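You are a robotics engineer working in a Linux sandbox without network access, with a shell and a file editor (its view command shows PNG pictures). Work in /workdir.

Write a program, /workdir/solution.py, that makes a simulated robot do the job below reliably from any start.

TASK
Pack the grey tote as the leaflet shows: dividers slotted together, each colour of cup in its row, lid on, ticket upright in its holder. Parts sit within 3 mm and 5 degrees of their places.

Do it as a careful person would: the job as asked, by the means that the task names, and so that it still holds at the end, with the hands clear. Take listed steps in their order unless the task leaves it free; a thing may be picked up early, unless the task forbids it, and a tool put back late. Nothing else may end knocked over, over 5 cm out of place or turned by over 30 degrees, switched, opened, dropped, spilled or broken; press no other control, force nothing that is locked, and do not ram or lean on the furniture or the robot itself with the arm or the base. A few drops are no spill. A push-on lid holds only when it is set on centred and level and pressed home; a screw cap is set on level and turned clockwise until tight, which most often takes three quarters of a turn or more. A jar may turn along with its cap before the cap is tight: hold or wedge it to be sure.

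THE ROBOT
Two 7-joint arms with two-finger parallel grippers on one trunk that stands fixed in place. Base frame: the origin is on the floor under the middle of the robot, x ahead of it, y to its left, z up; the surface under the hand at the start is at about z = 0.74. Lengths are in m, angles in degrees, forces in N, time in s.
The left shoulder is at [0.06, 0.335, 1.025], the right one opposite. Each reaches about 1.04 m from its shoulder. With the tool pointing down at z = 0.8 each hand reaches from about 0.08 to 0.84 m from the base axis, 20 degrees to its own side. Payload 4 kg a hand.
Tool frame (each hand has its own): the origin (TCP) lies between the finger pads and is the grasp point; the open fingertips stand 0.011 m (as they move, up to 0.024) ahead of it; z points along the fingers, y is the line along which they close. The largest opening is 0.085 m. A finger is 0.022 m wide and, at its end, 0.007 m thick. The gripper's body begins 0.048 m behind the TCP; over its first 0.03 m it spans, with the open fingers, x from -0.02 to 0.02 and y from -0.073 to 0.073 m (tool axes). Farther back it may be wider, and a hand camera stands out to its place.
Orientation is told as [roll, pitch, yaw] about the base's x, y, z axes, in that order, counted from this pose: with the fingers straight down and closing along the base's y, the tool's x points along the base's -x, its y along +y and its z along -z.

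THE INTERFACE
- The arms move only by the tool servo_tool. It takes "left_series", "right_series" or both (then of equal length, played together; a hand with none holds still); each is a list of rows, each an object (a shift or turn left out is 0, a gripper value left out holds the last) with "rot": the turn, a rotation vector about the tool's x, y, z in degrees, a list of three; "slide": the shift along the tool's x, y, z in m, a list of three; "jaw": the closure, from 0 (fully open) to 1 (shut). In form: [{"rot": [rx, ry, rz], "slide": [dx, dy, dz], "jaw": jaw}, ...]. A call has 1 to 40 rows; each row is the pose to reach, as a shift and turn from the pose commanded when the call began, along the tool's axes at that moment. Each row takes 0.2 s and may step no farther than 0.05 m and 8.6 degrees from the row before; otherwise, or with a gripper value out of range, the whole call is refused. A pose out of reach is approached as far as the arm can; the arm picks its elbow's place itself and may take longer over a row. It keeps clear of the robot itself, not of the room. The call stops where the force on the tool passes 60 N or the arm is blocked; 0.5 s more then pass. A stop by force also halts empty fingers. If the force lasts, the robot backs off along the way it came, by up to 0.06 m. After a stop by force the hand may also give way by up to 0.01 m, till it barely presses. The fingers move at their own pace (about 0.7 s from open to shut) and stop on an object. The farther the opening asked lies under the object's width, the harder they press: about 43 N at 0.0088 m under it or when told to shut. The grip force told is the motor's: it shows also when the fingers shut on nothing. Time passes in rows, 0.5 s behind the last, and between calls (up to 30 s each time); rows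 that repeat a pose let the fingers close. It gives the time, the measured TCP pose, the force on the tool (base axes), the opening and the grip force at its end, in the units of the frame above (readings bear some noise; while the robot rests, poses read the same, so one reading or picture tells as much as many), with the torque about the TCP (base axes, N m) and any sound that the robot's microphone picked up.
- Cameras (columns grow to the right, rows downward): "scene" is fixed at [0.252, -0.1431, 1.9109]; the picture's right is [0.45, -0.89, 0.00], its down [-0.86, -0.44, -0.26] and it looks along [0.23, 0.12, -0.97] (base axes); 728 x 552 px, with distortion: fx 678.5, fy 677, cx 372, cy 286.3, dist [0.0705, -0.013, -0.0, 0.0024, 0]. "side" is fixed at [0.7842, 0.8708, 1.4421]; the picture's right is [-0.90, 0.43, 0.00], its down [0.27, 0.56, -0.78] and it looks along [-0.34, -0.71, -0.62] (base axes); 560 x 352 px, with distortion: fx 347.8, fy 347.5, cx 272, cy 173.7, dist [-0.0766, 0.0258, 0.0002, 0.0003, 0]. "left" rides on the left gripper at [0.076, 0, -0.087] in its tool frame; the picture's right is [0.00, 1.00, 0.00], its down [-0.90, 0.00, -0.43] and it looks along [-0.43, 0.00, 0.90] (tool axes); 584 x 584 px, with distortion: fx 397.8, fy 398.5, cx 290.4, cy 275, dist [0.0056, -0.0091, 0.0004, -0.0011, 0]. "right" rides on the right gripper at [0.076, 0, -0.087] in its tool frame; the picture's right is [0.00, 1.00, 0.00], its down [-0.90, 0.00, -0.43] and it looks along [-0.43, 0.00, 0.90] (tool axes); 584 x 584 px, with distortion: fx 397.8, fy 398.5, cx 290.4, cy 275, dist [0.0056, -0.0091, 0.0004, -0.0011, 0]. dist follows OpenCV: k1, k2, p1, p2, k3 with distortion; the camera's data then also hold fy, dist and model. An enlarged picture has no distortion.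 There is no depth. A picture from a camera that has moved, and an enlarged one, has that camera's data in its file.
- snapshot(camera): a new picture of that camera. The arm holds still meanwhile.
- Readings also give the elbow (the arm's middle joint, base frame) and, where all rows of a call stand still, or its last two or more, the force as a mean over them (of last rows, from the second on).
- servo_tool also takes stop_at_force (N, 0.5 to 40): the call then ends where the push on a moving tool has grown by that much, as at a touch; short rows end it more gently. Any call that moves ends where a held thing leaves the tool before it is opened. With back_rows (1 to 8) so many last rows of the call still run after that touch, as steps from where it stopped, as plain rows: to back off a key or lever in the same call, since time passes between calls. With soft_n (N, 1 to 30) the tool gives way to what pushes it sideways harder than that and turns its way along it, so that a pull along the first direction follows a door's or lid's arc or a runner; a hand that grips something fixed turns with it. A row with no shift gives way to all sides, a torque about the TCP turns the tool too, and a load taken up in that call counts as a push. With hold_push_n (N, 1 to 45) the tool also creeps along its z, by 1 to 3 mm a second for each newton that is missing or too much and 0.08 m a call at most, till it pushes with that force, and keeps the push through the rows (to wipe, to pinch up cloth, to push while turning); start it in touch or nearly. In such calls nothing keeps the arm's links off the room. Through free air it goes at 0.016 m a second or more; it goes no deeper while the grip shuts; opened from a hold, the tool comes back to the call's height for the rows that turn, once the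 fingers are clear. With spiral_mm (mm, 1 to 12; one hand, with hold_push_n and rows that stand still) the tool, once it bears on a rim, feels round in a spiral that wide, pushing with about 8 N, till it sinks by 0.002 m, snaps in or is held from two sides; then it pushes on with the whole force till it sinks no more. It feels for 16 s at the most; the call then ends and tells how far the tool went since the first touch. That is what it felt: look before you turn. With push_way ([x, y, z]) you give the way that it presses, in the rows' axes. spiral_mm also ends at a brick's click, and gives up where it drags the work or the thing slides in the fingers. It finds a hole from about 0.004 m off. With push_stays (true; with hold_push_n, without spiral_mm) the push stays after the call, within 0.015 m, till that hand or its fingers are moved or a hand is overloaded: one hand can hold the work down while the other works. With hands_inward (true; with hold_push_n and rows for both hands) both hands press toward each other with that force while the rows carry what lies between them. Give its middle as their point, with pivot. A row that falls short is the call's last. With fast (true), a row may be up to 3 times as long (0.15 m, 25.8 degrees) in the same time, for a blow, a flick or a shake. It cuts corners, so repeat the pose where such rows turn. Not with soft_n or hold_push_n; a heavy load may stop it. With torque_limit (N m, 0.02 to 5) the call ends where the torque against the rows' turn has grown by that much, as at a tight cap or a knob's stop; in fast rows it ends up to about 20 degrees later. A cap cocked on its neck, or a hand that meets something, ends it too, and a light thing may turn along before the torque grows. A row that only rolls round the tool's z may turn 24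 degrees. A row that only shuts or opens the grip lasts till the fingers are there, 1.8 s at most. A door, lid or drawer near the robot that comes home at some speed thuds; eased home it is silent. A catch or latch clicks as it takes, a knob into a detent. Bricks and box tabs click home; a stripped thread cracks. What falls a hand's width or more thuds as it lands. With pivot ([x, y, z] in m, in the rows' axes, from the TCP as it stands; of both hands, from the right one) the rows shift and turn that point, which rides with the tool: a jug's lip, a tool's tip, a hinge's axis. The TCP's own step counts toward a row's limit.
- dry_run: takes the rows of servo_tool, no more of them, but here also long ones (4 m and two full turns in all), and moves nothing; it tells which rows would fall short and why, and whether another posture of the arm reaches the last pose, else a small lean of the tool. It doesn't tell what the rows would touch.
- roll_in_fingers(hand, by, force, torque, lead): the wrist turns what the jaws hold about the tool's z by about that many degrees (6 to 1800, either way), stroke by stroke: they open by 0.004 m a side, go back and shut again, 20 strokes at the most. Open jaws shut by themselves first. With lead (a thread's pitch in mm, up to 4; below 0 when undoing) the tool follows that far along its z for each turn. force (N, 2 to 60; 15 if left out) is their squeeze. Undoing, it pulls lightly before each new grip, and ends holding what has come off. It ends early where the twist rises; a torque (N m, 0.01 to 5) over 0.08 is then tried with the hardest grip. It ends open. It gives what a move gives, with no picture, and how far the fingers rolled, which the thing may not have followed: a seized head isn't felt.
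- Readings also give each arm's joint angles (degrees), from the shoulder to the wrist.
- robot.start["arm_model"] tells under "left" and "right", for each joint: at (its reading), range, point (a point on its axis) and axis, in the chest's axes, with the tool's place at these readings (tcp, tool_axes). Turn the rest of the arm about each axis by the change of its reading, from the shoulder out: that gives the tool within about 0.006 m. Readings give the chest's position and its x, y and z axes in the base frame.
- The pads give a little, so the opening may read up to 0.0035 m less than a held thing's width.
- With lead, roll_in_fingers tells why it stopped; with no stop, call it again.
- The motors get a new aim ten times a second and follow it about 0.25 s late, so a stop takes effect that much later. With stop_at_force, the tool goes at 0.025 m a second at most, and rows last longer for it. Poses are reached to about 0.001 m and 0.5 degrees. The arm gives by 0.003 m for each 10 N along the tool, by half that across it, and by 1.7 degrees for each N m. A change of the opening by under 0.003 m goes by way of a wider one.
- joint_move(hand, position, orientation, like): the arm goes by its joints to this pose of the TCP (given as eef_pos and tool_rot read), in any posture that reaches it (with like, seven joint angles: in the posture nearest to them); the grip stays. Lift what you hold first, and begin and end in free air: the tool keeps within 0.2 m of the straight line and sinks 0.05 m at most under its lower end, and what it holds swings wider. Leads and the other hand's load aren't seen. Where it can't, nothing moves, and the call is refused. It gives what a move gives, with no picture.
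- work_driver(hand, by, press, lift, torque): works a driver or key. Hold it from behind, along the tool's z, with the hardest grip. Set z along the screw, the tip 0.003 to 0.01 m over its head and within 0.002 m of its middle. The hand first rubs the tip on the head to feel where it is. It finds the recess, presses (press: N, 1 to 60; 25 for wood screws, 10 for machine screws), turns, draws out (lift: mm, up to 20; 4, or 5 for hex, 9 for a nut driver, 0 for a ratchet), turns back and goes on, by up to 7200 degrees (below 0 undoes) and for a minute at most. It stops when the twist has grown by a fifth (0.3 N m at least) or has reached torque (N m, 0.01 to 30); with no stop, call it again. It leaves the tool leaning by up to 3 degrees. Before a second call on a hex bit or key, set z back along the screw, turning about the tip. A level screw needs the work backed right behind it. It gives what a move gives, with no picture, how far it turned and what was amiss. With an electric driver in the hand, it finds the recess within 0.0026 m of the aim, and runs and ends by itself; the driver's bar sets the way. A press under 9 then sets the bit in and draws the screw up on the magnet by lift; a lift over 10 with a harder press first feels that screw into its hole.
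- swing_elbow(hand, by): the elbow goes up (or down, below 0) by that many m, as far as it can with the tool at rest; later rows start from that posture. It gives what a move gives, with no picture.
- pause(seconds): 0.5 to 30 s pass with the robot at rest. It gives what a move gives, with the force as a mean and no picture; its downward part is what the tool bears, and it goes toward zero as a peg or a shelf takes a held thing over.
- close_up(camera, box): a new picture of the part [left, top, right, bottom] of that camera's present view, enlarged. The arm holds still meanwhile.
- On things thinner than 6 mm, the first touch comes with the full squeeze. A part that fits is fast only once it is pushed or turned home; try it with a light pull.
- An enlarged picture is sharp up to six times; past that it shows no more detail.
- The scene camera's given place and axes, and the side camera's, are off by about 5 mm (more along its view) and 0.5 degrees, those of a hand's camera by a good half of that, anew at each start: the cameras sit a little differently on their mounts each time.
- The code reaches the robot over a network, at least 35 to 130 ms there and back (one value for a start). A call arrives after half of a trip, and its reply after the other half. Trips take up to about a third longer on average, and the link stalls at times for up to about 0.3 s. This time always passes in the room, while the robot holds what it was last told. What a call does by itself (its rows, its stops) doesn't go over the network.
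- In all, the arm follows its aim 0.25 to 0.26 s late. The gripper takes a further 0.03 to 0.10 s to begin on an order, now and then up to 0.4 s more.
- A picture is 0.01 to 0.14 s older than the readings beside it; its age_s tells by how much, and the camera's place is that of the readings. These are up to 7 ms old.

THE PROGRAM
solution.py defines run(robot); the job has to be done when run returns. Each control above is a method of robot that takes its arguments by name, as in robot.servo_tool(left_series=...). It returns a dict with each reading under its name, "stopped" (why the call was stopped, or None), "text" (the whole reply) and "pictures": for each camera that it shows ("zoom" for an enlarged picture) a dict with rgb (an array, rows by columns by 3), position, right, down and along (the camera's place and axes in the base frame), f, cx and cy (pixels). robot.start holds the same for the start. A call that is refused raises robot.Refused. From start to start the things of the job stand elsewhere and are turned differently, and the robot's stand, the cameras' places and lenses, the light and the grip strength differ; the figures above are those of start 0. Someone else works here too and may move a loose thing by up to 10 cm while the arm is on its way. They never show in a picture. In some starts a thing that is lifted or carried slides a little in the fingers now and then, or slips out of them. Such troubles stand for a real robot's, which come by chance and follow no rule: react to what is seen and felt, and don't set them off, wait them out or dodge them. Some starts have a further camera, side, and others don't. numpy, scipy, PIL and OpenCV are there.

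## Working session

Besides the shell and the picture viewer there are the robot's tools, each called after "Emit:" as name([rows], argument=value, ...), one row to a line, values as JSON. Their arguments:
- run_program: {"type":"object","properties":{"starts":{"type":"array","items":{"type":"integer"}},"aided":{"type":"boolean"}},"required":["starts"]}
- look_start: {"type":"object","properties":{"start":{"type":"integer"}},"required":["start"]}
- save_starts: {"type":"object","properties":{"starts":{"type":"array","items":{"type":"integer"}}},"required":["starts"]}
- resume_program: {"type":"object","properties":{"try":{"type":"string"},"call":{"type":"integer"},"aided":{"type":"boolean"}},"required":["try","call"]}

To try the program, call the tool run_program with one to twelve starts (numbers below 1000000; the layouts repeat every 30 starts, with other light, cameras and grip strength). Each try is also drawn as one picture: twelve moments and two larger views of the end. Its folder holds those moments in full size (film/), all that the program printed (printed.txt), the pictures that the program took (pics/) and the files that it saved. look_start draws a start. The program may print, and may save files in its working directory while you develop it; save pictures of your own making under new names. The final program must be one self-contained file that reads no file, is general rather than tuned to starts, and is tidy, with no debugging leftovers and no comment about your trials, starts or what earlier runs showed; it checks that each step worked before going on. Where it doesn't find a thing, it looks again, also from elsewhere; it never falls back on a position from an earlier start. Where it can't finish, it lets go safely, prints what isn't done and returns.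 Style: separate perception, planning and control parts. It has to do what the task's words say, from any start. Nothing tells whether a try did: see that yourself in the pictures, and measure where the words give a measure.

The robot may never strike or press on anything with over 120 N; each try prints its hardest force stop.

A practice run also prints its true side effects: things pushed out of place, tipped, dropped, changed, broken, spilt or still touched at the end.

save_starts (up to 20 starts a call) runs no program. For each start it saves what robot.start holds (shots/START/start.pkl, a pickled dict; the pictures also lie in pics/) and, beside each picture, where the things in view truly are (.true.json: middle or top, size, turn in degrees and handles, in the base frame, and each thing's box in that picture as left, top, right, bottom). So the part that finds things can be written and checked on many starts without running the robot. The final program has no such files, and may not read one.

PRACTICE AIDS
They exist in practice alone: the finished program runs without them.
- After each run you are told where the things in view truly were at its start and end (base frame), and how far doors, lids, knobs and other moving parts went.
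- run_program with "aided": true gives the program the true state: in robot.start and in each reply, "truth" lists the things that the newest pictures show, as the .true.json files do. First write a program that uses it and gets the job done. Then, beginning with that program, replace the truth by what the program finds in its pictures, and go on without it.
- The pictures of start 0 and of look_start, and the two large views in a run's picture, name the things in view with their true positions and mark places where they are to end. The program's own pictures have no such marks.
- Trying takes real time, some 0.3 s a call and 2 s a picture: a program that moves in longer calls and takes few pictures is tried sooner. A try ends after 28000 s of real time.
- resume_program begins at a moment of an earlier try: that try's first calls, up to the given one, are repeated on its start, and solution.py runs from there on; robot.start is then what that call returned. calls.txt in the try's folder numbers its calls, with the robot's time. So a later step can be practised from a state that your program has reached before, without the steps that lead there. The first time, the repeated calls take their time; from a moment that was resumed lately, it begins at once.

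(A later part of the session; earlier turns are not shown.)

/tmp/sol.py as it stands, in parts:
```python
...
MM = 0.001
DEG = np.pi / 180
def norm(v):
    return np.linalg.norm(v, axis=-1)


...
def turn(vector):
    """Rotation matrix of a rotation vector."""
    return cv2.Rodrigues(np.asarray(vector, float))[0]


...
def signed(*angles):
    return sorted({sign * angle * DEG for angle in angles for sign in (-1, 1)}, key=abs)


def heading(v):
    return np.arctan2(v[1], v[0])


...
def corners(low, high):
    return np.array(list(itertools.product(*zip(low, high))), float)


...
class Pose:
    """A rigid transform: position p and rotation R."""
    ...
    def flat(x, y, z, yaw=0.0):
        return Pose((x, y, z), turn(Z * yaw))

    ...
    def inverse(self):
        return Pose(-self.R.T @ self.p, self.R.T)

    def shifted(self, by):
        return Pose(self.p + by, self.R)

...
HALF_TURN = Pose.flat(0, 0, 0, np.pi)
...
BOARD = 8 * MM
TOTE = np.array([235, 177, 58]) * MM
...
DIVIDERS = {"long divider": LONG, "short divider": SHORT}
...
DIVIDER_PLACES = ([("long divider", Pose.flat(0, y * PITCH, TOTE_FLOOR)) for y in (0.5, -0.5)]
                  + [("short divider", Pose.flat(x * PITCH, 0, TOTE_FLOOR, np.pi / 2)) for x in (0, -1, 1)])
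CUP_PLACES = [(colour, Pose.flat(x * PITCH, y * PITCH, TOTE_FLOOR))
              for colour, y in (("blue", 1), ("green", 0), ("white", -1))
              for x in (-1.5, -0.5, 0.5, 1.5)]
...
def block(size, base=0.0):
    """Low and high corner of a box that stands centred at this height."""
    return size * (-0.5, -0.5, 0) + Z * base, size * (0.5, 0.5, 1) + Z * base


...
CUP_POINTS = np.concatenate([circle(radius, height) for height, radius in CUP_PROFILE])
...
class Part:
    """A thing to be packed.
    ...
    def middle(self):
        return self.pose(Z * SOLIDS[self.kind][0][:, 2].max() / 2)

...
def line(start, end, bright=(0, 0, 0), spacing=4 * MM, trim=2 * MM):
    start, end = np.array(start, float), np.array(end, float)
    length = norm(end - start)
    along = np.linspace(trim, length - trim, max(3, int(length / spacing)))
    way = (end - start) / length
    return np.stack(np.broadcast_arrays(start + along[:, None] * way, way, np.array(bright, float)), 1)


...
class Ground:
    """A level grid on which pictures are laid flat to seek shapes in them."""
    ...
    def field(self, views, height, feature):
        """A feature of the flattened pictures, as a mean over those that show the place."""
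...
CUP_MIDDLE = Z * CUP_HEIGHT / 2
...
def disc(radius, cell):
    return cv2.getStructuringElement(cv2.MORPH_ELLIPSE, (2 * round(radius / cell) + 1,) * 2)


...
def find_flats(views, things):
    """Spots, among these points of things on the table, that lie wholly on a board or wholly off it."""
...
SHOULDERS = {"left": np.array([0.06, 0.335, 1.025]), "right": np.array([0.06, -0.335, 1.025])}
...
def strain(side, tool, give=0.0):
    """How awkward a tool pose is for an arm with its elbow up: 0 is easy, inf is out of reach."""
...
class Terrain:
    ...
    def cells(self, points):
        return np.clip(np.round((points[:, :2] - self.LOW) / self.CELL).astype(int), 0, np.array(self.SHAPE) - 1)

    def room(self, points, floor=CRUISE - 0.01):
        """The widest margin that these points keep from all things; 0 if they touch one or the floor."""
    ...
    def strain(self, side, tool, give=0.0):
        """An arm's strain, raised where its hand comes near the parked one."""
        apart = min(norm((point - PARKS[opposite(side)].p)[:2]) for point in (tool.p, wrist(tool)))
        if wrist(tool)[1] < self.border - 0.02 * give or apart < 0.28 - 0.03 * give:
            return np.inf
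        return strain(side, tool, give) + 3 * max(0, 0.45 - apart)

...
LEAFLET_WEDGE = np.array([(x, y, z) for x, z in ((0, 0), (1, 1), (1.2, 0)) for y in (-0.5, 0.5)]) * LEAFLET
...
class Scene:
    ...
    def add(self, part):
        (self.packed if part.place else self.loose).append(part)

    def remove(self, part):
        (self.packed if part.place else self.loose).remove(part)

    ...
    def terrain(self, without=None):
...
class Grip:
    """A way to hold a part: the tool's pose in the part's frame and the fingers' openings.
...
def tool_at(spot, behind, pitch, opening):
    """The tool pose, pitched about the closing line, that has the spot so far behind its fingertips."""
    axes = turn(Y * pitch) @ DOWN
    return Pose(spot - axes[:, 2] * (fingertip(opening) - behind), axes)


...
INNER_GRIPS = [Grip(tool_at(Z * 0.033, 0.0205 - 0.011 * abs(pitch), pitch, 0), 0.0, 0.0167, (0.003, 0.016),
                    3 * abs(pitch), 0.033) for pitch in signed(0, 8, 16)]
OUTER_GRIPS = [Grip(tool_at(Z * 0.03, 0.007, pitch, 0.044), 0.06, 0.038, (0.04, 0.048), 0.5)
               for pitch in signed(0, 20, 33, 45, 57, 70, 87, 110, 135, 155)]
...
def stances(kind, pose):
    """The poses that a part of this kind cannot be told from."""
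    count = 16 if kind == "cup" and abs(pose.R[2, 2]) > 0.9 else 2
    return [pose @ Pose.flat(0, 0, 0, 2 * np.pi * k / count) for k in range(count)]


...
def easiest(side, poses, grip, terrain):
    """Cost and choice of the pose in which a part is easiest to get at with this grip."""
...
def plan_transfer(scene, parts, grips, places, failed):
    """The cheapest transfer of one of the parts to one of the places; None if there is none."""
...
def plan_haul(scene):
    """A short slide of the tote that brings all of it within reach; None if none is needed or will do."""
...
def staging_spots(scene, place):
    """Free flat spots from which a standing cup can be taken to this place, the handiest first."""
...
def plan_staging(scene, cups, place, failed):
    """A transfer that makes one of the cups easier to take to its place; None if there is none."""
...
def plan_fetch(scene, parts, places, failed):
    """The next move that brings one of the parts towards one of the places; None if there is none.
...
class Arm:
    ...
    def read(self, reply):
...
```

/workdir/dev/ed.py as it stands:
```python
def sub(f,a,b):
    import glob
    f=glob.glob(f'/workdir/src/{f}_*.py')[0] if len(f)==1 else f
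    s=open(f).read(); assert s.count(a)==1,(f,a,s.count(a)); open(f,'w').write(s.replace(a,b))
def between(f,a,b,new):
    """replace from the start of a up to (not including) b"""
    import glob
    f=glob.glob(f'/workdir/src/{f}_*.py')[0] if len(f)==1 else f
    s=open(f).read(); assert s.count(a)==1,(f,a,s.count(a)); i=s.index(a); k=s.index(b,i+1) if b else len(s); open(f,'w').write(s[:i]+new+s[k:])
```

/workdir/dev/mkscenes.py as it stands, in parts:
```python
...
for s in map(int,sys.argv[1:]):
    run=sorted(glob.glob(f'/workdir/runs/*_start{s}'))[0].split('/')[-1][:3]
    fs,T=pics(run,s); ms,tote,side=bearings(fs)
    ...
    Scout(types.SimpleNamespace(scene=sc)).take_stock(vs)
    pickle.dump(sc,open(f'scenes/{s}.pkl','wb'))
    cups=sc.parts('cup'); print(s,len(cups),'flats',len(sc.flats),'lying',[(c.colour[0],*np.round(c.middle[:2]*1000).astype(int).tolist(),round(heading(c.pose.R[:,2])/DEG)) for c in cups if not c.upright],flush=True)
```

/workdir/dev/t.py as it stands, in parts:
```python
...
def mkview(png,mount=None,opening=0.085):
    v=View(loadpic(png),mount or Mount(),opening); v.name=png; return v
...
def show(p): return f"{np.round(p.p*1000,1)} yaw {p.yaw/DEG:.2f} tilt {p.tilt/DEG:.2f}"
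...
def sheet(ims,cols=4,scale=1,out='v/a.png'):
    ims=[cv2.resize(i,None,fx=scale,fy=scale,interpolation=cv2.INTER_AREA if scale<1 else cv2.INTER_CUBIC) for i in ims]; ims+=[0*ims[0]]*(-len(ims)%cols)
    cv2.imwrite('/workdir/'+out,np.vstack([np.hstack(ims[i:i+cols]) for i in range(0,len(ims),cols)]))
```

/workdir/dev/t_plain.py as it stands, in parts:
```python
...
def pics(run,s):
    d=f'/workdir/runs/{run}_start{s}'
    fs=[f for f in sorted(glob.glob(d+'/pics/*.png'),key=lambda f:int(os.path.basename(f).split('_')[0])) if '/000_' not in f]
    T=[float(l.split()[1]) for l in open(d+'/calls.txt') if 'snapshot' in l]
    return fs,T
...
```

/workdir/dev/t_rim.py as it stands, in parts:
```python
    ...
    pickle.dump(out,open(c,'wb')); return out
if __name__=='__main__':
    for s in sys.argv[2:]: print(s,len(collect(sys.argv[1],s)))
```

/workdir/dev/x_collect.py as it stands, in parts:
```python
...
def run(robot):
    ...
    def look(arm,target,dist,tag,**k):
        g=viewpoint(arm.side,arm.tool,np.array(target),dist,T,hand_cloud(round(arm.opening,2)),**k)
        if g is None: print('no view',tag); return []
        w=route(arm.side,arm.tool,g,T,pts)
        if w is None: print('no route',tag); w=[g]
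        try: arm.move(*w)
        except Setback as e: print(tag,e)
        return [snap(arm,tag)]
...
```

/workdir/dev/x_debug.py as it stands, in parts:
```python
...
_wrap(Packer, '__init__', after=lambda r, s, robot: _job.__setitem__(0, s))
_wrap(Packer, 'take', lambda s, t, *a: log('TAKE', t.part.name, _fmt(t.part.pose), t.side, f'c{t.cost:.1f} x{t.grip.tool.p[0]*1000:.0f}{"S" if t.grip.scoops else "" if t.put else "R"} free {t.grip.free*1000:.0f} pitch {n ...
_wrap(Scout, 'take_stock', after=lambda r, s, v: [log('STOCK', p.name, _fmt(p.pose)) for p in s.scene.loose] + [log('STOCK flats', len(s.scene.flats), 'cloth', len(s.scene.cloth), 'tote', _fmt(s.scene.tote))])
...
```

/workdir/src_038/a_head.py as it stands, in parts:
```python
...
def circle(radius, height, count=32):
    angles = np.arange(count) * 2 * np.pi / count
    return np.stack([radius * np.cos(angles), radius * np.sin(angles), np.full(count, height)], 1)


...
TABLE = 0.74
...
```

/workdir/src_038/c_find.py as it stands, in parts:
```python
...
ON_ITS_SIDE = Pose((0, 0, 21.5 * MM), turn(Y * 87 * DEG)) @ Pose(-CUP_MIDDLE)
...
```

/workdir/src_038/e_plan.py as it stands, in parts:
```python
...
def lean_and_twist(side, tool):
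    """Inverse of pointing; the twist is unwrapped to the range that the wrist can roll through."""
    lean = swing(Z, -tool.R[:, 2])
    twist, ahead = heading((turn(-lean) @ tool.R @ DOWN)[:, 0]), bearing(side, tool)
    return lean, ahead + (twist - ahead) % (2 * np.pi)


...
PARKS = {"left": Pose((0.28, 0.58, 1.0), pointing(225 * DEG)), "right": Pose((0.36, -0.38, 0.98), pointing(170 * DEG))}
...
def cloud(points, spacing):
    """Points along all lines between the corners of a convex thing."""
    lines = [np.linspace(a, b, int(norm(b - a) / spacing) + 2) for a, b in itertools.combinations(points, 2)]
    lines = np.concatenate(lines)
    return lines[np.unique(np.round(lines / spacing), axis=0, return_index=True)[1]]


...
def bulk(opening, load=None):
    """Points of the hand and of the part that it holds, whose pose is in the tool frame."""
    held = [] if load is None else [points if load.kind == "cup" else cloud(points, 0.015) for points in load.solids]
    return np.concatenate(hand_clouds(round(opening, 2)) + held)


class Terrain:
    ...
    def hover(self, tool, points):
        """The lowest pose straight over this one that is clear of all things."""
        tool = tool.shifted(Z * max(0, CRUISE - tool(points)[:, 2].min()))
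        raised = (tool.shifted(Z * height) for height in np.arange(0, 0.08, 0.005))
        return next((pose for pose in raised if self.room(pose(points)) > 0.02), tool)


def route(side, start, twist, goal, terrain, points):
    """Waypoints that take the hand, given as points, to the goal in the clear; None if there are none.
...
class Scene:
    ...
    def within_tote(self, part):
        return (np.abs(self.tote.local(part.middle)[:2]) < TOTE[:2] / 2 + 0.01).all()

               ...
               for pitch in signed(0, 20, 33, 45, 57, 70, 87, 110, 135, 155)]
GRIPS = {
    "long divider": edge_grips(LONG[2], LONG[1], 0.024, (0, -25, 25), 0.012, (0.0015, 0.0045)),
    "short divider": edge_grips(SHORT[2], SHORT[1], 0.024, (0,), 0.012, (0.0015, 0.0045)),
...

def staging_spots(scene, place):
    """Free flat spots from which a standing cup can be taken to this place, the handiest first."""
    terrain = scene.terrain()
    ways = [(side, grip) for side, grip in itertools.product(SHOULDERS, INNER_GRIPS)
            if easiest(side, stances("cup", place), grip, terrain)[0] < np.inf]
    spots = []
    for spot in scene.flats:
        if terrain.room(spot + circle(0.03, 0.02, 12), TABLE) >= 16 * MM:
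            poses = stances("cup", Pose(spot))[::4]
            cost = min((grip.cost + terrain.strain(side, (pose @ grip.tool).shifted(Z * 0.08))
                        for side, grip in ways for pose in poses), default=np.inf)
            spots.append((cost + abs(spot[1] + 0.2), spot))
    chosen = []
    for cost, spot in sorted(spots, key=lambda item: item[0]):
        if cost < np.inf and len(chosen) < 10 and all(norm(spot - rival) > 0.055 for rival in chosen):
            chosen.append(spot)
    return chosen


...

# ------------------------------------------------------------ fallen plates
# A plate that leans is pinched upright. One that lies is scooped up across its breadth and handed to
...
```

```bash
cd /workdir/dev; cat > t_stage.py <<'EOF'
"""planner only: how many staging moves do the cups of a scene take?"""
from t import *
GH={302:(953,-581),303:(376,-456),315:(906,-625),318:(953,-582),323:(374,663),329:(989,-513)}
def load(s,seed):
    sc=pickle.load(open(f'scenes/{s}.pkl','rb')); rng=np.random.default_rng([s,seed])
    sc.loose=[p for p in sc.loose if p.kind not in DIVIDERS and norm(p.middle[:2]*1000-GH.get(s,(0,0)))>10]
    h=plan_haul(sc)
    if h: sc.tote=h.put
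    if seed and rng.random()<.5: sc.tote=sc.tote@HALF_TURN
    for k,pl in DIVIDER_PLACES: sc.add(Part(k,sc.tote@pl,place=pl))
    cups=sc.parts('cup')
    if seed:  # lying cups come first, when the table is fullest
        order=sorted(cups,key=lambda c:rng.random()+(c.upright if seed%2 else 0))
        for c,(col,_) in zip(order,CUP_PLACES): c.colour=col
    return sc,rng
def simulate(sc,rng,verbose=False,hook=None):
    out=[]
    for col,pl in CUP_PLACES:
        if all(c.upright for c in sc.parts('cup')): break
        goal=sc.tote@pl; moves=''
        for _ in range(7):
            parts=sc.parts(f'{col} cup')
            t=plan_fetch(sc,parts,stances('cup',goal),[])
            if t: sc.remove(t.part); sc.add(replace(t.part,pose=goal,place=pl)); break
            t0=time.process_time(); t=plan_staging(sc,parts,goal,[]); dt=time.process_time()-t0; simulate.t=max(simulate.t,dt)
            if not t: out.append(moves+'NONE'); return out
            new=replace(t.part,pose=t.put); moves+='S' if new.upright else 'l'
            if verbose: print('   ',col,t.side,f'c{t.cost:.1f}',np.round(t.part.middle[:2]*1000),round(heading(t.part.pose.R[:,2])/DEG),'->',np.round(new.middle[:2]*1000),'up' if new.upright else round(heading(new.pose.R[:,2])/DEG),f'{dt:.1f}s')
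            sc.remove(t.part)
            if hook: hook(sc,t)
            if not new.upright: m=new.middle; new.pose=Pose(m+np.append(rng.normal(0,.002,2),0),turn(Z*rng.normal(0,2)*DEG))@Pose(-m)@new.pose
            sc.add(new)
        else: out.append(moves+'LOOP'); return out
        out.append(moves or '.')
    return out
if __name__=='__main__':
  for seed in eval(sys.argv[1]):
    for s in eval(sys.argv[2]):
        sc,rng=load(s,seed); simulate.t=0
        if any(not c.upright for c in sc.parts('cup')): print(s,seed,' '.join(simulate(sc,rng,len(sys.argv)>3)),f'| {simulate.t:.0f}s',flush=True)
EOF
export OMP_NUM_THREADS=1; time (python3 t_stage.py '[0]' 'range(300,330)' > /tmp/a.txt 2>&1 & sleep 3; python3 t_stage.py '[1]' 'range(300,330)' > /tmp/b.txt 2>&1; wait); paste /tmp/a.txt /tmp/b.txt | column -t -s$'\t'
```

```text
real	1m28.116s
user	2m15.691s
sys	0m9.083s
bash: column: command not found
```

```bash
paste /tmp/a.txt /tmp/b.txt
```

```text
300 0 . . . lS | 0s	300 1 . . . lS | 1s
301 0 . . . llS . . . lS . . lS lS | 1s	301 1 llS lS lS lllS | 1s
302 0 . . . llS . . . . . . . S | 0s	302 1 . . lS lllS | 1s
303 0 . . . . . . . S . . . lS | 1s	303 1 . . S lS | 1s
304 0 . . . . . . . . . S S lS | 1s	304 1 . . S lS | 1s
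305 0 . . . . . . . lS | 1s	305 1 . . . lS | 0s
307 0 . . . lS | 1s	307 1 . . . lS | 0s
308 0 . . . llS | 0s	308 1 . . . lS | 0s
309 0 . . . . . . . S | 0s	309 1 . . S S | 0s
310 0 . . . . . . . . . . . lS | 0s	310 1 . . . lS | 0s
311 0 . . . lS | 0s	311 1 . . . lS | 0s
312 0 . . S S . . . S . . S S | 0s	312 1 . . . NONE | 0s
313 0 . . . . . . . . . . lS lS | 0s	313 1 . . lS lS | 0s
314 0 . . . . . . . . . . . lS | 0s	314 1 . . . lllllllLOOP | 1s
315 0 . . . . . . . . . . . S | 0s	315 1 . . . llS | 0s
316 0 . . . lllllllLOOP | 1s	316 1 . . . lS | 0s
317 0 . . . . . . . lS | 0s	317 1 . . . lS | 0s
318 0 . lS lS lS | 1s	318 1 . lS lS lS | 0s
320 0 . . lS lS . . S lS | 1s	320 1 . llS lllllllLOOP | 1s
322 0 . . . lS . . . . . . . lS | 1s	322 1 . . lS lS | 1s
325 0 . . . . . . S lS | 1s	325 1 . . . lS | 0s
```

```bash
cd /workdir/dev; cat > t_stage2.py <<'EOF'
from t_stage import *
def picture(sc,spots,cup,title):
    ter=sc.terrain(); h=np.clip((ter.widened[0]-TABLE)/.1,0,1); im=cv2.cvtColor((255-200*h).astype(np.uint8),cv2.COLOR_GRAY2BGR)
    c=lambda p:tuple(int(v) for v in ter.cells(np.array([p]))[0][::-1])
    for f in sc.flats: cv2.circle(im,c(f),1,(0,140,255) if f[2]>.745 else (0,160,0),-1)
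    for f in spots: cv2.circle(im,c(f),5,(0,0,255),1)
    cv2.arrowedLine(im,c(cup.middle),c(cup.middle+cup.pose.R[:,2]*.06),(255,0,0),2); cv2.line(im,c((0,sc.border,0)),c((2,sc.border,0)),(0,0,0))
    im=np.ascontiguousarray(im[50:480,120:780][::-1,::-1]); cv2.putText(im,title,(5,20),0,.7,(0,0,255),2); return im
ims=[]
for s,seed in eval(sys.argv[1]):
    sc,rng=load(s,seed); simulate.t=0; first=[]
    import copy
    r=simulate(sc,rng,False); print(s,seed,r)
    col,pl=CUP_PLACES[len(r)-1]; cup=sc.parts(f'{col} cup')[0]; spots=staging_spots(sc,sc.tote@pl); ter=sc.terrain(without=cup)
    standing=[pose for spot in spots for pose in stances("cup", Pose(spot))[::2]]
    for side in SHOULDERS:
        print('  ',side,'stand',[round(float(easiest(side,standing,g,ter)[0]),1) for g in OUTER_GRIPS[:12]])
        print('  ',side,'take ',[round(float(easiest(side,stances('cup',cup.pose),g,ter)[0]),1) for g in OUTER_GRIPS])
    ims.append(picture(sc,spots,cup,f'{s} {seed}'))
sheet(ims,2)
EOF
python3 t_stage2.py '[(312,1),(314,1),(316,0),(320,1)]'; grep -n "def signed" -A4 ../src/a_head.py
```

```text
312 1 ['.', '.', '.', 'NONE']
   left stand [0.3, 0.6, 0.3, 0.5, 0.7, 1.8, 1.1, inf, inf, inf, inf, inf]
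   left take  [inf, inf, inf, inf, inf, inf, inf, inf, inf, inf, inf, inf, inf, inf, inf, inf, inf, inf, inf]
   right stand [0.2, 0.4, 0.2, 0.2, 0.2, 0.3, 0.8, inf, 1.5, inf, inf, inf]
   right take  [inf, inf, inf, inf, inf, inf, inf, inf, inf, inf, inf, inf, inf, inf, inf, inf, inf, inf, inf]
314 1 ['.', '.', '.', 'lllllllLOOP']
   left stand [0.2, 0.2, 0.2, 0.2, 0.4, 0.4, 0.7, inf, 1.1, 3.3, inf, inf]
   left take  [inf, inf, inf, inf, inf, inf, inf, inf, inf, inf, inf, inf, inf, inf, inf, inf, inf, inf, inf]
   right stand [0.2, 0.2, 0.2, 0.2, 0.2, 0.7, 0.6, inf, inf, inf, inf, inf]
   right take  [inf, inf, inf, inf, inf, inf, inf, inf, 0.6, 0.2, inf, 0.2, inf, inf, inf, inf, inf, inf, inf]
316 0 ['.', '.', '.', 'lllllllLOOP']
   left stand [0.2, 0.5, 0.3, 0.3, 0.7, 0.4, 1.1, inf, 1.3, inf, inf, inf]
   left take  [inf, inf, inf, inf, inf, inf, inf, inf, inf, inf, inf, 0.6, 0.8, 1.0, 0.7, inf, inf, inf, inf]
   right stand [0.3, 0.4, 0.4, 0.4, 0.4, 0.9, 1.0, inf, 2.4, inf, inf, inf]
   right take  [inf, inf, inf, inf, inf, inf, inf, inf, inf, inf, inf, inf, 0.2, inf, 0.3, inf, inf, inf, inf]
320 1 ['.', 'llS', 'lllllllLOOP']
   left stand [0.3, 0.4, 0.4, 0.4, 0.7, 0.8, 1.2, inf, 1.5, inf, inf, inf]
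   left take  [inf, inf, inf, inf, inf, inf, inf, inf, inf, inf, inf, inf, inf, inf, inf, inf, inf, inf, inf]
   right stand [0.2, 0.4, 0.2, 0.2, 0.9, 0.4, 1.3, inf, inf, inf, inf, inf]
   right take  [inf, inf, inf, inf, inf, inf, inf, inf, inf, inf, inf, 1.2, inf, 0.5, inf, inf, inf, inf, inf]
57:def signed(*angles):
58-    return sorted({sign * angle * DEG for angle in angles for sign in (-1, 1)}, key=abs)
59-
60-
61-def heading(v):
```

View /workdir/v/a.png

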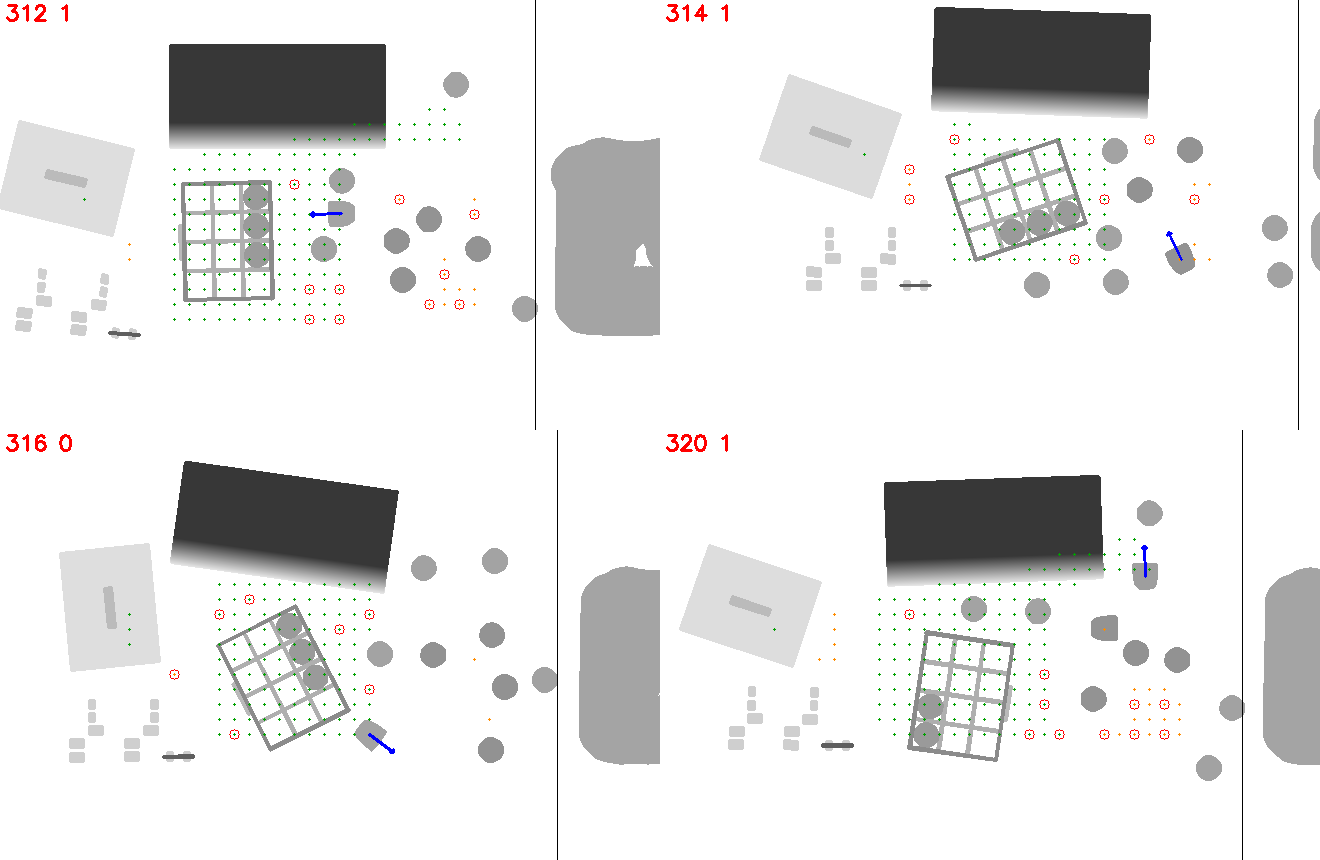

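```bash
cd /workdir; grep -n "def blobs\|def largest\|connectedComp\|findContours" src/*.py; grep -n "def find_cloth" -A14 src/c_find.py; grep -n "def woodiness" -A6 src/*.py; grep -n "class Ground" -A32 src/*.py | cut -d- -f3- | head -50; grep -n "def fallen_cup" -A22 src/c_find.py; cat dev/ed.py
```

```text
src/b_view.py:82:        count, labels = cv2.connectedComponents(cv2.morphologyEx(
src/c_find.py:163:    count, labels = cv2.connectedComponents((ridges > 0.55).astype(np.uint8))
450:def find_cloth(views):
451-    """Places that are covered by blue cloth."""
452-    ground = Ground()
453-    blue = (ground.field(views, TABLE + 0.02, blueness) > 0.4).astype(np.uint8)
454-    wide = cv2.morphologyEx(blue, cv2.MORPH_OPEN, disc(0.04, ground.cell))
455-    return ground.places[cv2.dilate(wide, disc(0.015, ground.cell)) > 0]
456-
457-
458-def find_flats(views, things):
459-    """Spots, among these points of things on the table, that lie wholly on a board or wholly off it."""
460-    ground = Ground(cell=5 * MM)
461-    wood, seen = (ground.field(views, TABLE + BOARD / 2, feature) for feature in (woodiness, lambda rgb: 1))
462-    among = np.zeros(ground.shape, np.uint8)
463-    cells = np.round((things[:, :2] - ground.origin) / ground.cell).astype(np.int32)
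464-    cv2.fillConvexPoly(among, cv2.convexHull(cells[:, ::-1].copy()), 1)
src/c_find.py:438:def woodiness(rgb):
src/c_find.py-439-    return np.clip(((rgb[..., 0] - rgb[..., 2]) / (rgb.sum(-1) + 30) - 0.03) / 0.04, 0, 1)
src/c_find.py-440-
src/c_find.py-441-
src/c_find.py-442-def blueness(rgb):
src/c_find.py-443-    return np.clip(((rgb[..., 2] - rgb[..., :2].max(-1)) / (rgb.sum(-1) + 30) - 0.08) / 0.04, 0, 1)
src/c_find.py-444-
src/c_find.py:6:class Ground:
    """A level grid on which pictures are laid flat to seek shapes in them."""

    def __init__(self, middle=(0.66, 0.0), span=(0.48, 0.80), cell=2 * MM):
        self.cell = cell
        self.shape = tuple(fft.next_fast_len(int(2 * half / cell)) for half in span)
        self.origin = np.array(middle[:2]) - np.array(self.shape) * cell / 2
        self.places = self.origin + np.moveaxis(np.indices(self.shape), 0, -1) * cell

    def field(self, views, height, feature):
        """A feature of the flattened pictures, as a mean over those that show the place."""
        points = np.dstack([self.places, np.full(self.shape, height)])
        total, count = 0, 0
        for view in views:
            pixels = view.project(points)
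            shown = cv2.erode(view.shows(pixels).astype(np.float32), None)
            total, count = total + feature(view.sample(view.rgb, pixels)) * shown, count + shown
        return total / np.maximum(count, 1)

    def match(self, values, points, weights, yaws, turning=False):
        """Best score and yaw, at each place, of a template of weighted points.

        With turning, values and weights are edge directions as doubled angles.
        """
        spectrum = fft.fft2(values.astype(np.complex64))
        best, best_yaw = np.full(self.shape, -np.inf), np.zeros(self.shape)
        for yaw in yaws:
            cells = np.round(Pose.flat(0, 0, 0, yaw)(points)[:, :2] / self.cell).astype(int) % self.shape
            kernel = np.zeros(self.shape, np.complex64)
            np.add.at(kernel, tuple(cells.T), weights * (np.exp(2j * yaw) if turning else 1))
            score = fft.ifft2(spectrum * fft.fft2(kernel).conj()).real
            best_yaw[score > best] = yaw
            best = np.maximum(best, score)
404:def fallen_cup(views, guesses, span=0.008, reaches=(4,)):
405-    fits = [fit_edges(views, cup_edges, guess, cup_slack(guess), reach)
406-            for guess in scanned(views, cup_edges, guesses, span)[:3] for reach in reaches]
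407-    fit = max(fits, key=lambda fit: fit.support)
408-    colour, evidence = body_evidence(views, fit.pose)
409-    return colour, fit.pose, evidence * fit.support ** 0.5
410-
411-
412-def find_cups(views, ground, hidden=()):
413-    """The cups on the table, but for those whose image falls on one of the hidden solids."""
414-    sights = [view.without(*hidden) for view in views]
415-    rim = ring((CUP_RADIUS + CUP_BORE) / 2, 0)
416-    spots = ground.seek_outline(views, TABLE + BOARD / 2 + CUP_HEIGHT, rim, [0], 0.22, 0.03, 40)
417-    spots += ground.seek_outline(views, TABLE + CUP_RADIUS, CUP_SIDE, np.arange(0, 360, 15) * DEG, 0.28, 0.03, 40)
418-    fallen = [UPSIDE_DOWN] + [Pose.flat(0, 0, 0, yaw * DEG) @ ON_ITS_SIDE for yaw in range(0, 360, 15)]
419-    found = []
420-    for spot in spots:
421-        foot = Pose(spot.p + Z * BOARD / 2)
422-        probe = foot(circle(0.008, 0.7 * CUP_HEIGHT, 4))
423-        showing = [view for view, sight in zip(views, sights) if sight.shows(view.project(probe)).all()]
424-        if showing and all(norm(foot(CUP_MIDDLE) - pose(CUP_MIDDLE)) > 0.03 for _, pose, score in found if score > 0.7):
425-            found.append(standing_cup(showing, foot.p))
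426-            if found[-1][2] < 0.6:
def sub(f,a,b):
    import glob
    f=glob.glob(f'/workdir/src/{f}_*.py')[0] if len(f)==1 else f
    s=open(f).read(); assert s.count(a)==1,(f,a,s.count(a)); open(f,'w').write(s.replace(a,b))
def between(f,a,b,new):
    """replace from the start of a up to (not including) b"""
    import glob
    f=glob.glob(f'/workdir/src/{f}_*.py')[0] if len(f)==1 else f
    s=open(f).read(); assert s.count(a)==1,(f,a,s.count(a)); i=s.index(a); k=s.index(b,i+1) if b else len(s); open(f,'w').write(s[:i]+new+s[k:])
```

```bash
cd /workdir/dev; python3 - <<'EOF'
from ed import *
between('c','def find_flats(views, things):','# ------------------------------------------------------- measuring close by','''def find_flats(views, things):
    """Spots, among these points of things on the table, that lie wholly on a board or wholly off it.

    A board goes on under the things that hide it, so each patch of wood is filled out.
    """
    ground = Ground(cell=5 * MM)
    wood, seen = (ground.field(views, TABLE + BOARD / 2, feature) for feature in (woodiness, lambda rgb: 1))
    among, boards = np.zeros((2, *ground.shape), np.uint8)
    cells = np.round((things[:, :2] - ground.origin) / ground.cell).astype(np.int32)
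    cv2.fillConvexPoly(among, cv2.convexHull(cells[:, ::-1].copy()), 1)
    for patch in cv2.findContours((wood > 0.7).astype(np.uint8), cv2.RETR_EXTERNAL, cv2.CHAIN_APPROX_SIMPLE)[0]:
        cv2.fillConvexPoly(boards, cv2.convexHull(patch), 1)
    flats = []
    for height, even in ((TABLE + BOARD, boards), (TABLE, (wood < 0.2) * (1 - boards))):
        inside = cv2.erode(among * even * (seen > 0), disc(0.035, ground.cell)) > 0
        flats += [np.append(place, height) for place in ground.places[::6, ::6][inside[::6, ::6]]]
    return flats


''')
EOF
cat > t_flats.py <<'EOF'
from t_plain import *
ims=[]
for s in range(300,330):
    run=sorted(glob.glob(f'/workdir/runs/*_start{s}'))[0].split('/')[-1][:3]
    fs,T=pics(run,s); vs=[mkview(f) for f in fs[:8]]; sc=pickle.load(open(f'scenes/{s}.pkl','rb'))
    things = [part.middle[None] for part in sc.loose if part.upright] + [sc.leaflet(LEAFLET_WEDGE[:2])]
    sc.flats = find_flats(vs, np.concatenate(things + [sc.tote(corners(*block(TOTE)))])); pickle.dump(sc,open(f'scenes/{s}.pkl','wb'))
    g=Ground(cell=4*MM); im=np.dstack([g.field(vs,TABLE+.004,lambda rgb:rgb[...,c]) for c in (2,1,0)]).clip(0,255).astype(np.uint8).copy()
    for f in sc.flats: cv2.circle(im,tuple(int(v) for v in np.round((f[:2]-g.origin)/g.cell)[::-1]),1,(0,0,255) if f[2]>.745 else (0,255,0),-1)
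    im=np.ascontiguousarray(im[25:185,45:345][::-1,::-1]); cv2.putText(im,str(s),(3,14),0,.5,(0,255,255)); ims.append(im)
sheet(ims,5)
EOF
time python3 t_flats.py
```

```text
real	0m18.692s
user	0m17.660s
sys	0m0.186s
```

View /workdir/v/a.png

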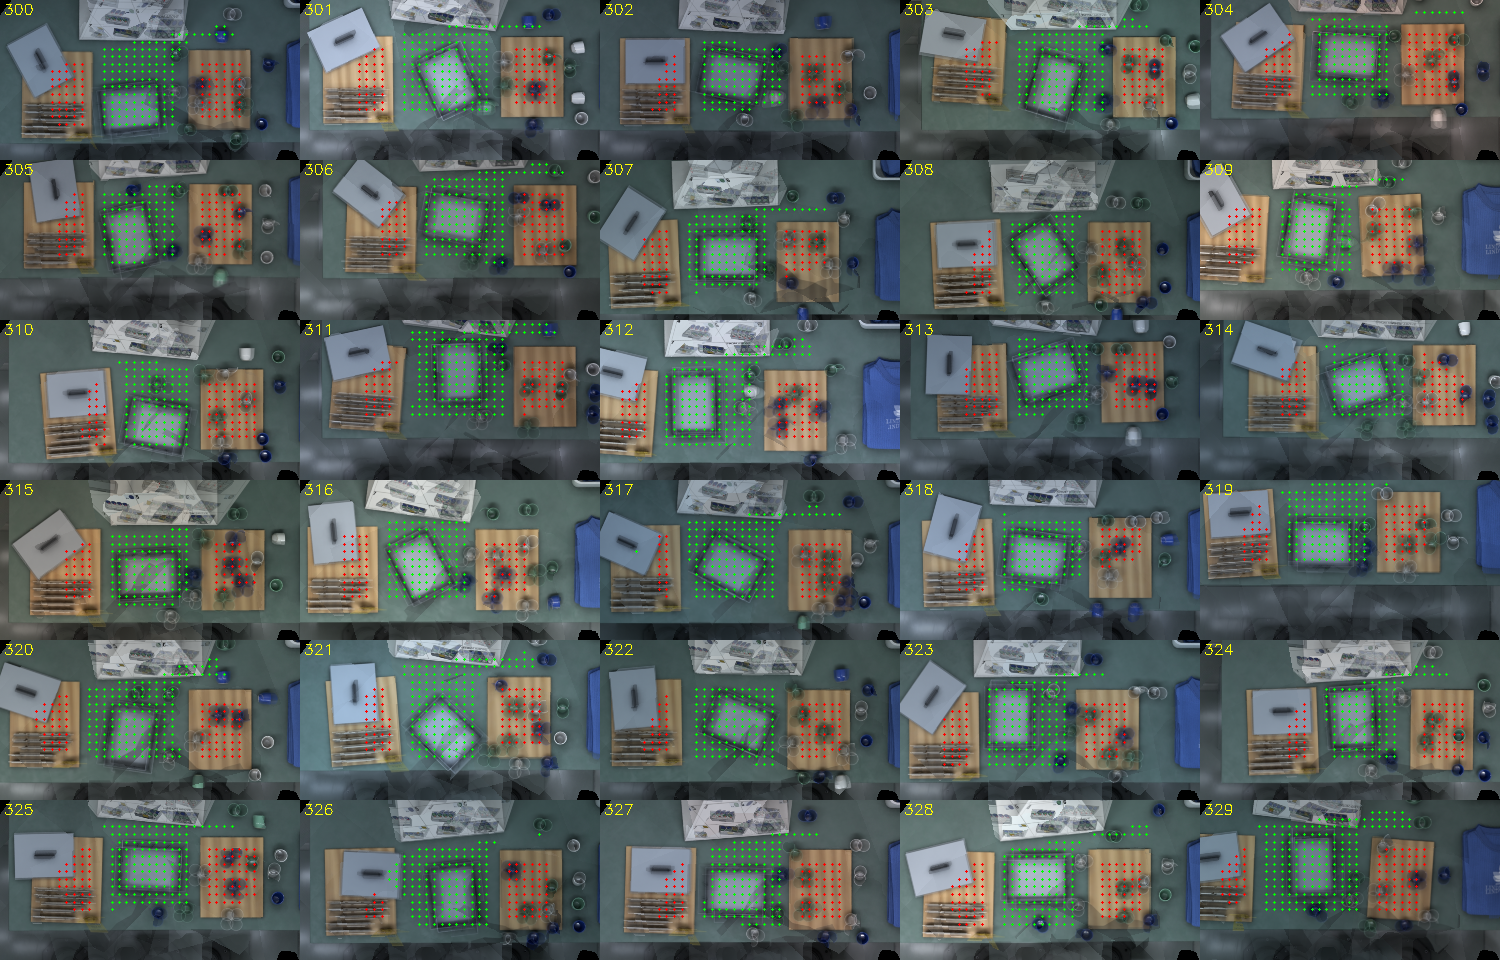

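```bash
cd /workdir/dev; grep -n "def cup_slack" -A12 ../src/c_find.py; grep -n "^CUP_MIDDLE\|^UPSIDE" ../src/*.py; python3 - <<'EOF'
from ed import *
sub('e','''GRIPS = {
    "long divider"''','''# A lying cup with no room at its sides is taken by its rim and its foot.
END_GRIPS = [Grip(ON_ITS_SIDE.inverse() @ Pose.flat(0, 0, 0, way) @ tool_at(Z * 0.022, 0.004, pitch, 0.046),
                  0.06, 0.04, (0.042, 0.05), 1.5 + abs(pitch)) for pitch in signed(0, 15) for way in signed(90)]
GRIPS = {
    "long divider"''')
between('e','def staging_spots(scene, place):','# ------------------------------------------------------------ fallen plates','''def ways_to(places, grips, terrain):
    """Side, grip and cost of each way to put a part at one of the places."""
    ways = [(side, grip, easiest(side, places, grip, terrain)[0]) for side in SHOULDERS for grip in grips]
    return [way for way in ways if way[2] < np.inf]


def free_spots(scene, terrain):
    return [spot for spot in scene.flats if terrain.room(spot + circle(0.03, 0.02, 12), TABLE) >= 16 * MM]


def staging_spots(scene, place):
    """Free flat spots from which a standing cup can be taken to this place, the handiest first."""
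    terrain = scene.terrain()
    ways, spots = ways_to(stances("cup", place), INNER_GRIPS, terrain), []
    for spot in free_spots(scene, terrain):
        poses = stances("cup", Pose(spot))[::4]
        cost = min((grip.cost + terrain.strain(side, (pose @ grip.tool).shifted(Z * 0.08))
                    for side, grip, _ in ways for pose in poses), default=np.inf)
        spots.append((cost + abs(spot[1] + 0.2), spot))
    chosen = []
    for cost, spot in sorted(spots, key=lambda item: item[0]):
        if cost < np.inf and len(chosen) < 10 and all(norm(spot - rival) > 0.055 for rival in chosen):
            chosen.append(spot)
    return chosen


def halfway_poses(scene, standing):
    """Lying poses, the easiest first, from which an arm has reach and room to stand a cup in one of these poses."""
    terrain = scene.terrain()
    ways, options = ways_to(standing, OUTER_GRIPS[5:9], terrain), []
    for spot, yaw in itertools.product(free_spots(scene, terrain), signed(30, 60, 90, 125)):
        pose = Pose.flat(*spot, yaw) @ ON_ITS_SIDE
        costs = [cost + easiest(side, stances("cup", pose), grip, terrain)[0] for side, grip, cost in ways]
        options.append((min(costs, default=np.inf), pose))
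    return [pose for cost, pose in sorted(options, key=lambda option: option[0]) if cost < np.inf]


def plan_staging(scene, cups, place, failed):
    """A transfer that makes one of the cups easier to take to its place; None if there is none."""
    standing = [pose for spot in staging_spots(scene, place) for pose in stances("cup", Pose(spot))[::2]]
    upright = [cup for cup in cups if cup.upright]
    transfer = ((upright and plan_transfer(scene, upright, INNER_GRIPS, standing, failed))
                or plan_transfer(scene, cups, OUTER_GRIPS, standing, failed))
    if transfer:
        return transfer
    lying = [stance for pose in halfway_poses(scene, standing) for stance in stances("cup", pose)]
    return (plan_transfer(scene, cups, OUTER_GRIPS, lying[:30], failed)
            or plan_transfer(scene, cups, OUTER_GRIPS + END_GRIPS, lying, failed))


''')
EOF
export OMP_NUM_THREADS=1; time (python3 t_stage.py '[0]' 'range(300,330)' > /tmp/a.txt 2>&1 & sleep 3; python3 t_stage.py '[1]' 'range(300,330)' > /tmp/b.txt 2>&1; wait); paste /tmp/a.txt /tmp/b.txt
```

```text
381:def cup_slack(pose):
382-    return slack(3, 5, 5, 8, 2, 0.01) if 1 < pose.tilt < 2 else slack(5, 5, 4, 0.3, 0.3, 0.01)
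383-
384-
385-def scanned(views, model, poses, span):
386-    """Each pose at its best small level shift, the best borne out first."""
387-    nearest = min(norm(view.camera.p - poses[0].p) for view in views)
388-    shifts, tries = level_shifts(span, np.clip(nearest / 200, MM, 2 * MM)), []
389-    for pose in poses:
390-        scores = scan(views, model, pose, shifts)
391-        tries.append((scores.max(), pose.shifted(shifts[scores.argmax()])))
392-    return [pose for _, pose in sorted(tries, key=lambda item: -item[0])]
393-
../src/c_find.py:328:CUP_MIDDLE = Z * CUP_HEIGHT / 2
../src/c_find.py:330:UPSIDE_DOWN = Pose(Z * CUP_HEIGHT, turn(Y * np.pi))
300 0 . . . lS | 1s	300 1 . . . lS | 1s
301 0 . . . lS . . . lS . . lS lS | 2s	301 1 lS lS lS lS | 2s
302 0 . . . lS . . . . . . . S | 0s	302 1 . . S lS | 1s
303 0 . . . . . . . S . . . lS | 1s	303 1 . . S lS | 1s
304 0 . . . . . . . . . S S lS | 2s	304 1 . . S lS | 1s
305 0 . . . . . . . lS | 2s	305 1 . . . lS | 1s
307 0 . . . lS | 1s	307 1 . . . lS | 1s
308 0 . . . lS | 1s	308 1 . . . lS | 1s
309 0 . . . . . . . S | 1s	309 1 . . S S | 1s
310 0 . . . . . . . . . . . lS | 2s	310 1 . . . lS | 1s
311 0 . . . lS | 1s	311 1 . . . lS | 1s
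312 0 . . S S . . . S . . S S | 1s	312 1 . . . lS | 1s
313 0 . . . . . . . . . . lS lS | 1s	313 1 . . lS lS | 1s
314 0 . . . . . . . . . . . lS | 1s	314 1 . . . lS | 1s
315 0 . . . . . . . . . . . S | 0s	315 1 . . . lS | 1s
316 0 . . . lS | 1s	316 1 . . . lS | 1s
317 0 . . . . . . . lS | 1s	317 1 . . . lS | 1s
318 0 . lS lS lS | 1s	318 1 . lS lS lS | 1s
320 0 . . lS lS . . S lS | 2s	320 1 . lS lS lS | 2s
322 0 . . . lS . . . . . . . lS | 2s	322 1 . . lS lS | 1s
325 0 . . . . . . S lS | 1s	325 1 . . . lS | 1s
real	1m52.660s
user	2m57.198s
sys	0m9.244s
```

```bash
cd /workdir/dev; grep -n "def has_way" -A6 ../src/e_plan.py; cat > t_stage3.py <<'EOF'
from t_stage import *
import collections
C=collections.Counter(); ims=[]
def hook(sc,t):
    C['moves']+=1; C['end']+=t.grip in END_GRIPS if 'END_GRIPS' in globals() else 0
    ter=sc.terrain(); pts=bulk(t.grip.hold,t.load); a=ter.hover(t.taken@t.grip.tool,pts); b=ter.hover(t.put@t.grip.tool,pts)
    if not route(t.side,a,lean_and_twist(t.side,a)[1],b,ter,pts): C['noroute']+=1; print('  no route',t.side,show(a),show(b))
    P=PARKS[t.side]; pts=bulk(t.grip.free); sc.add(t.part); ter=sc.terrain(); sc.remove(t.part)
    if not route(t.side,P,lean_and_twist(t.side,P)[1],ter.hover(t.taken@t.grip.tool,pts),ter,pts): C['noapproach']+=1; print('  no approach',t.side,show(a))
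for seed in eval(sys.argv[1]):
  for s in range(300,330):
    sc,rng=load(s,seed*2); simulate.t=0
    for c in sc.parts('cup'):
        if not c.upright: c.pose=Pose.flat(*c.middle[:2],TABLE)
    blue=sc.parts('blue cup')
    for c,(_,pl) in zip(blue[:3],CUP_PLACES): sc.remove(c); sc.add(replace(c,pose=sc.tote@pl,place=pl))
    cup=blue[3]; ter=sc.terrain(without=cup)
    for _ in range(500):
        spot=sc.flats[rng.integers(len(sc.flats))]; pose=Pose.flat(*spot,rng.uniform(-np.pi,np.pi))@ON_ITS_SIDE
        pts=lambda p:p(cloud(CUP_POINTS[::3],.006))*(1,1,0)+Z*(TABLE+.025)
        if spot[1]>.25 or not ter.room(pts(pose),TABLE): continue
        P0=pts(pose); d=pose.R[:,1]*rng.choice([-1,1])
        k=next((k for k in range(40) if not ter.room(P0+d*.002*k,TABLE)),None)
        if k: cup.pose=pose.shifted(d*.002*k); break
    start=cup.pose; r=simulate(sc,rng,False,hook,3); C[r[-1]]+=1
    if r[-1][-1]!='S': print(s,seed,r,np.round(start(CUP_MIDDLE)*1000),round(heading(start.R[:,2])/DEG),flush=True); pickle.dump(sc,open(f'/tmp/bad_{s}_{seed}.pkl','wb'))
print(C)
EOF
sed -i 's/def simulate(sc,rng,verbose=False,hook=None):/def simulate(sc,rng,verbose=False,hook=None,first=0):/; s/for col,pl in CUP_PLACES:/for col,pl in CUP_PLACES[first:]:/' t_stage.py
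export OMP_NUM_THREADS=1; rm -f /tmp/bad_*; time (python3 t_stage3.py '[1,2]'  > /tmp/a.txt 2>&1 & sleep 3; python3 t_stage3.py '[3,4]' > /tmp/b.txt 2>&1; wait); cat /tmp/a.txt /tmp/b.txt
```

```text
561:def has_way(terrain, transfer):
562-    """Whether there is a clear way from where a transfer begins to over where it ends."""
563-    tool, points = transfer.taken @ transfer.grip.tool, bulk(0.0, transfer.load)
564-    goal = terrain.hover(transfer.put @ transfer.grip.tool, points)
565-    return route(transfer.side, tool, lean_and_twist(transfer.side, tool)[1], goal, terrain, points) is not None
566-
567-
302 1 ['NONE'] [757.  26. 762.] -154
305 1 ['NONE'] [818. -32. 762.] 73
306 1 ['NONE'] [ 787. -255.  762.] 136
307 1 ['NONE'] [688. 221. 762.] 137
309 1 ['NONE'] [629.  17. 762.] 78
314 1 ['NONE'] [749.  47. 762.] 40
318 1 ['NONE'] [614. 191. 770.] -143
326 1 ['NONE'] [440.  68. 762.] 147
301 2 ['NONE'] [539.  98. 762.] -25
307 2 ['NONE'] [695.  46. 762.] 140
312 2 ['NONE'] [427. 153. 762.] 46
313 2 ['NONE'] [570.  10. 762.] 0
315 2 ['NONE'] [702.  61. 762.] -39
316 2 ['NONE'] [729.   4. 762.] 122
319 2 ['NONE'] [774.   8. 762.] 113
320 2 ['NONE'] [ 851. -285.  762.] -64
323 2 ['NONE'] [ 771. -167.  762.] -172
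Counter({'moves': 83, 'lS': 40, 'end': 37, 'NONE': 17, 'S': 3})
301 3 ['NONE'] [719.  27. 762.] 102
304 3 ['NONE'] [827. -34. 762.] 52
308 3 ['NONE'] [ 434. -105.  762.] -83
309 3 ['NONE'] [671.  15. 762.] 54
313 3 ['NONE'] [798.  86. 762.] -143
316 3 ['NONE'] [726.  22. 762.] -72
319 3 ['NONE'] [912. -57. 762.] -121
325 3 ['NONE'] [524.  52. 762.] 17
326 3 ['NONE'] [745. -62. 762.] -115
305 4 ['NONE'] [779. -86. 762.] 170
307 4 ['NONE'] [692. 157. 762.] -136
308 4 ['NONE'] [664. -60. 762.] 167
311 4 ['NONE'] [ 691. -168.  762.] -33
312 4 ['NONE'] [ 807. -142.  762.] 155
316 4 ['NONE'] [490. 184. 762.] 60
318 4 ['NONE'] [ 596. -121.  762.] 68
320 4 ['NONE'] [660. -48. 762.] 14
Counter({'moves': 83, 'lS': 40, 'end': 32, 'NONE': 17, 'S': 3})
real	2m23.477s
user	4m27.506s
sys	0m3.122s
```

```bash
cd /workdir/dev; sed -i 's/1.5 + abs(pitch)) for pitch in signed(0, 15) for way/1.5 + abs(pitch)) for pitch in signed(0, 18, 36) for way/' ../src/e_plan.py; cat > t_stage4.py <<'EOF'
from t_stage import *
sys.argv=['','[]']
exec(open('t_stage2.py').read().split('ims=[]')[0])
ims=[]
for f in sorted(glob.glob('/tmp/bad_*')):
    sc=pickle.load(open(f,'rb')); cup=sc.parts('blue cup')[0]
    if sc.within_tote(cup): print('tote',end=' '); continue
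    t=plan_staging(sc,[cup],sc.tote@CUP_PLACES[3][1],[]); print(bool(t),end=' ')
    if not t: ims.append(picture(sc,[],cup,f[9:-4]))
sheet(ims,5,.42)
EOF
python3 t_stage4.py
```

```text
False False False False False True False False False False False False False False False False True False False False False False False False False False False False False False False False False False 
```

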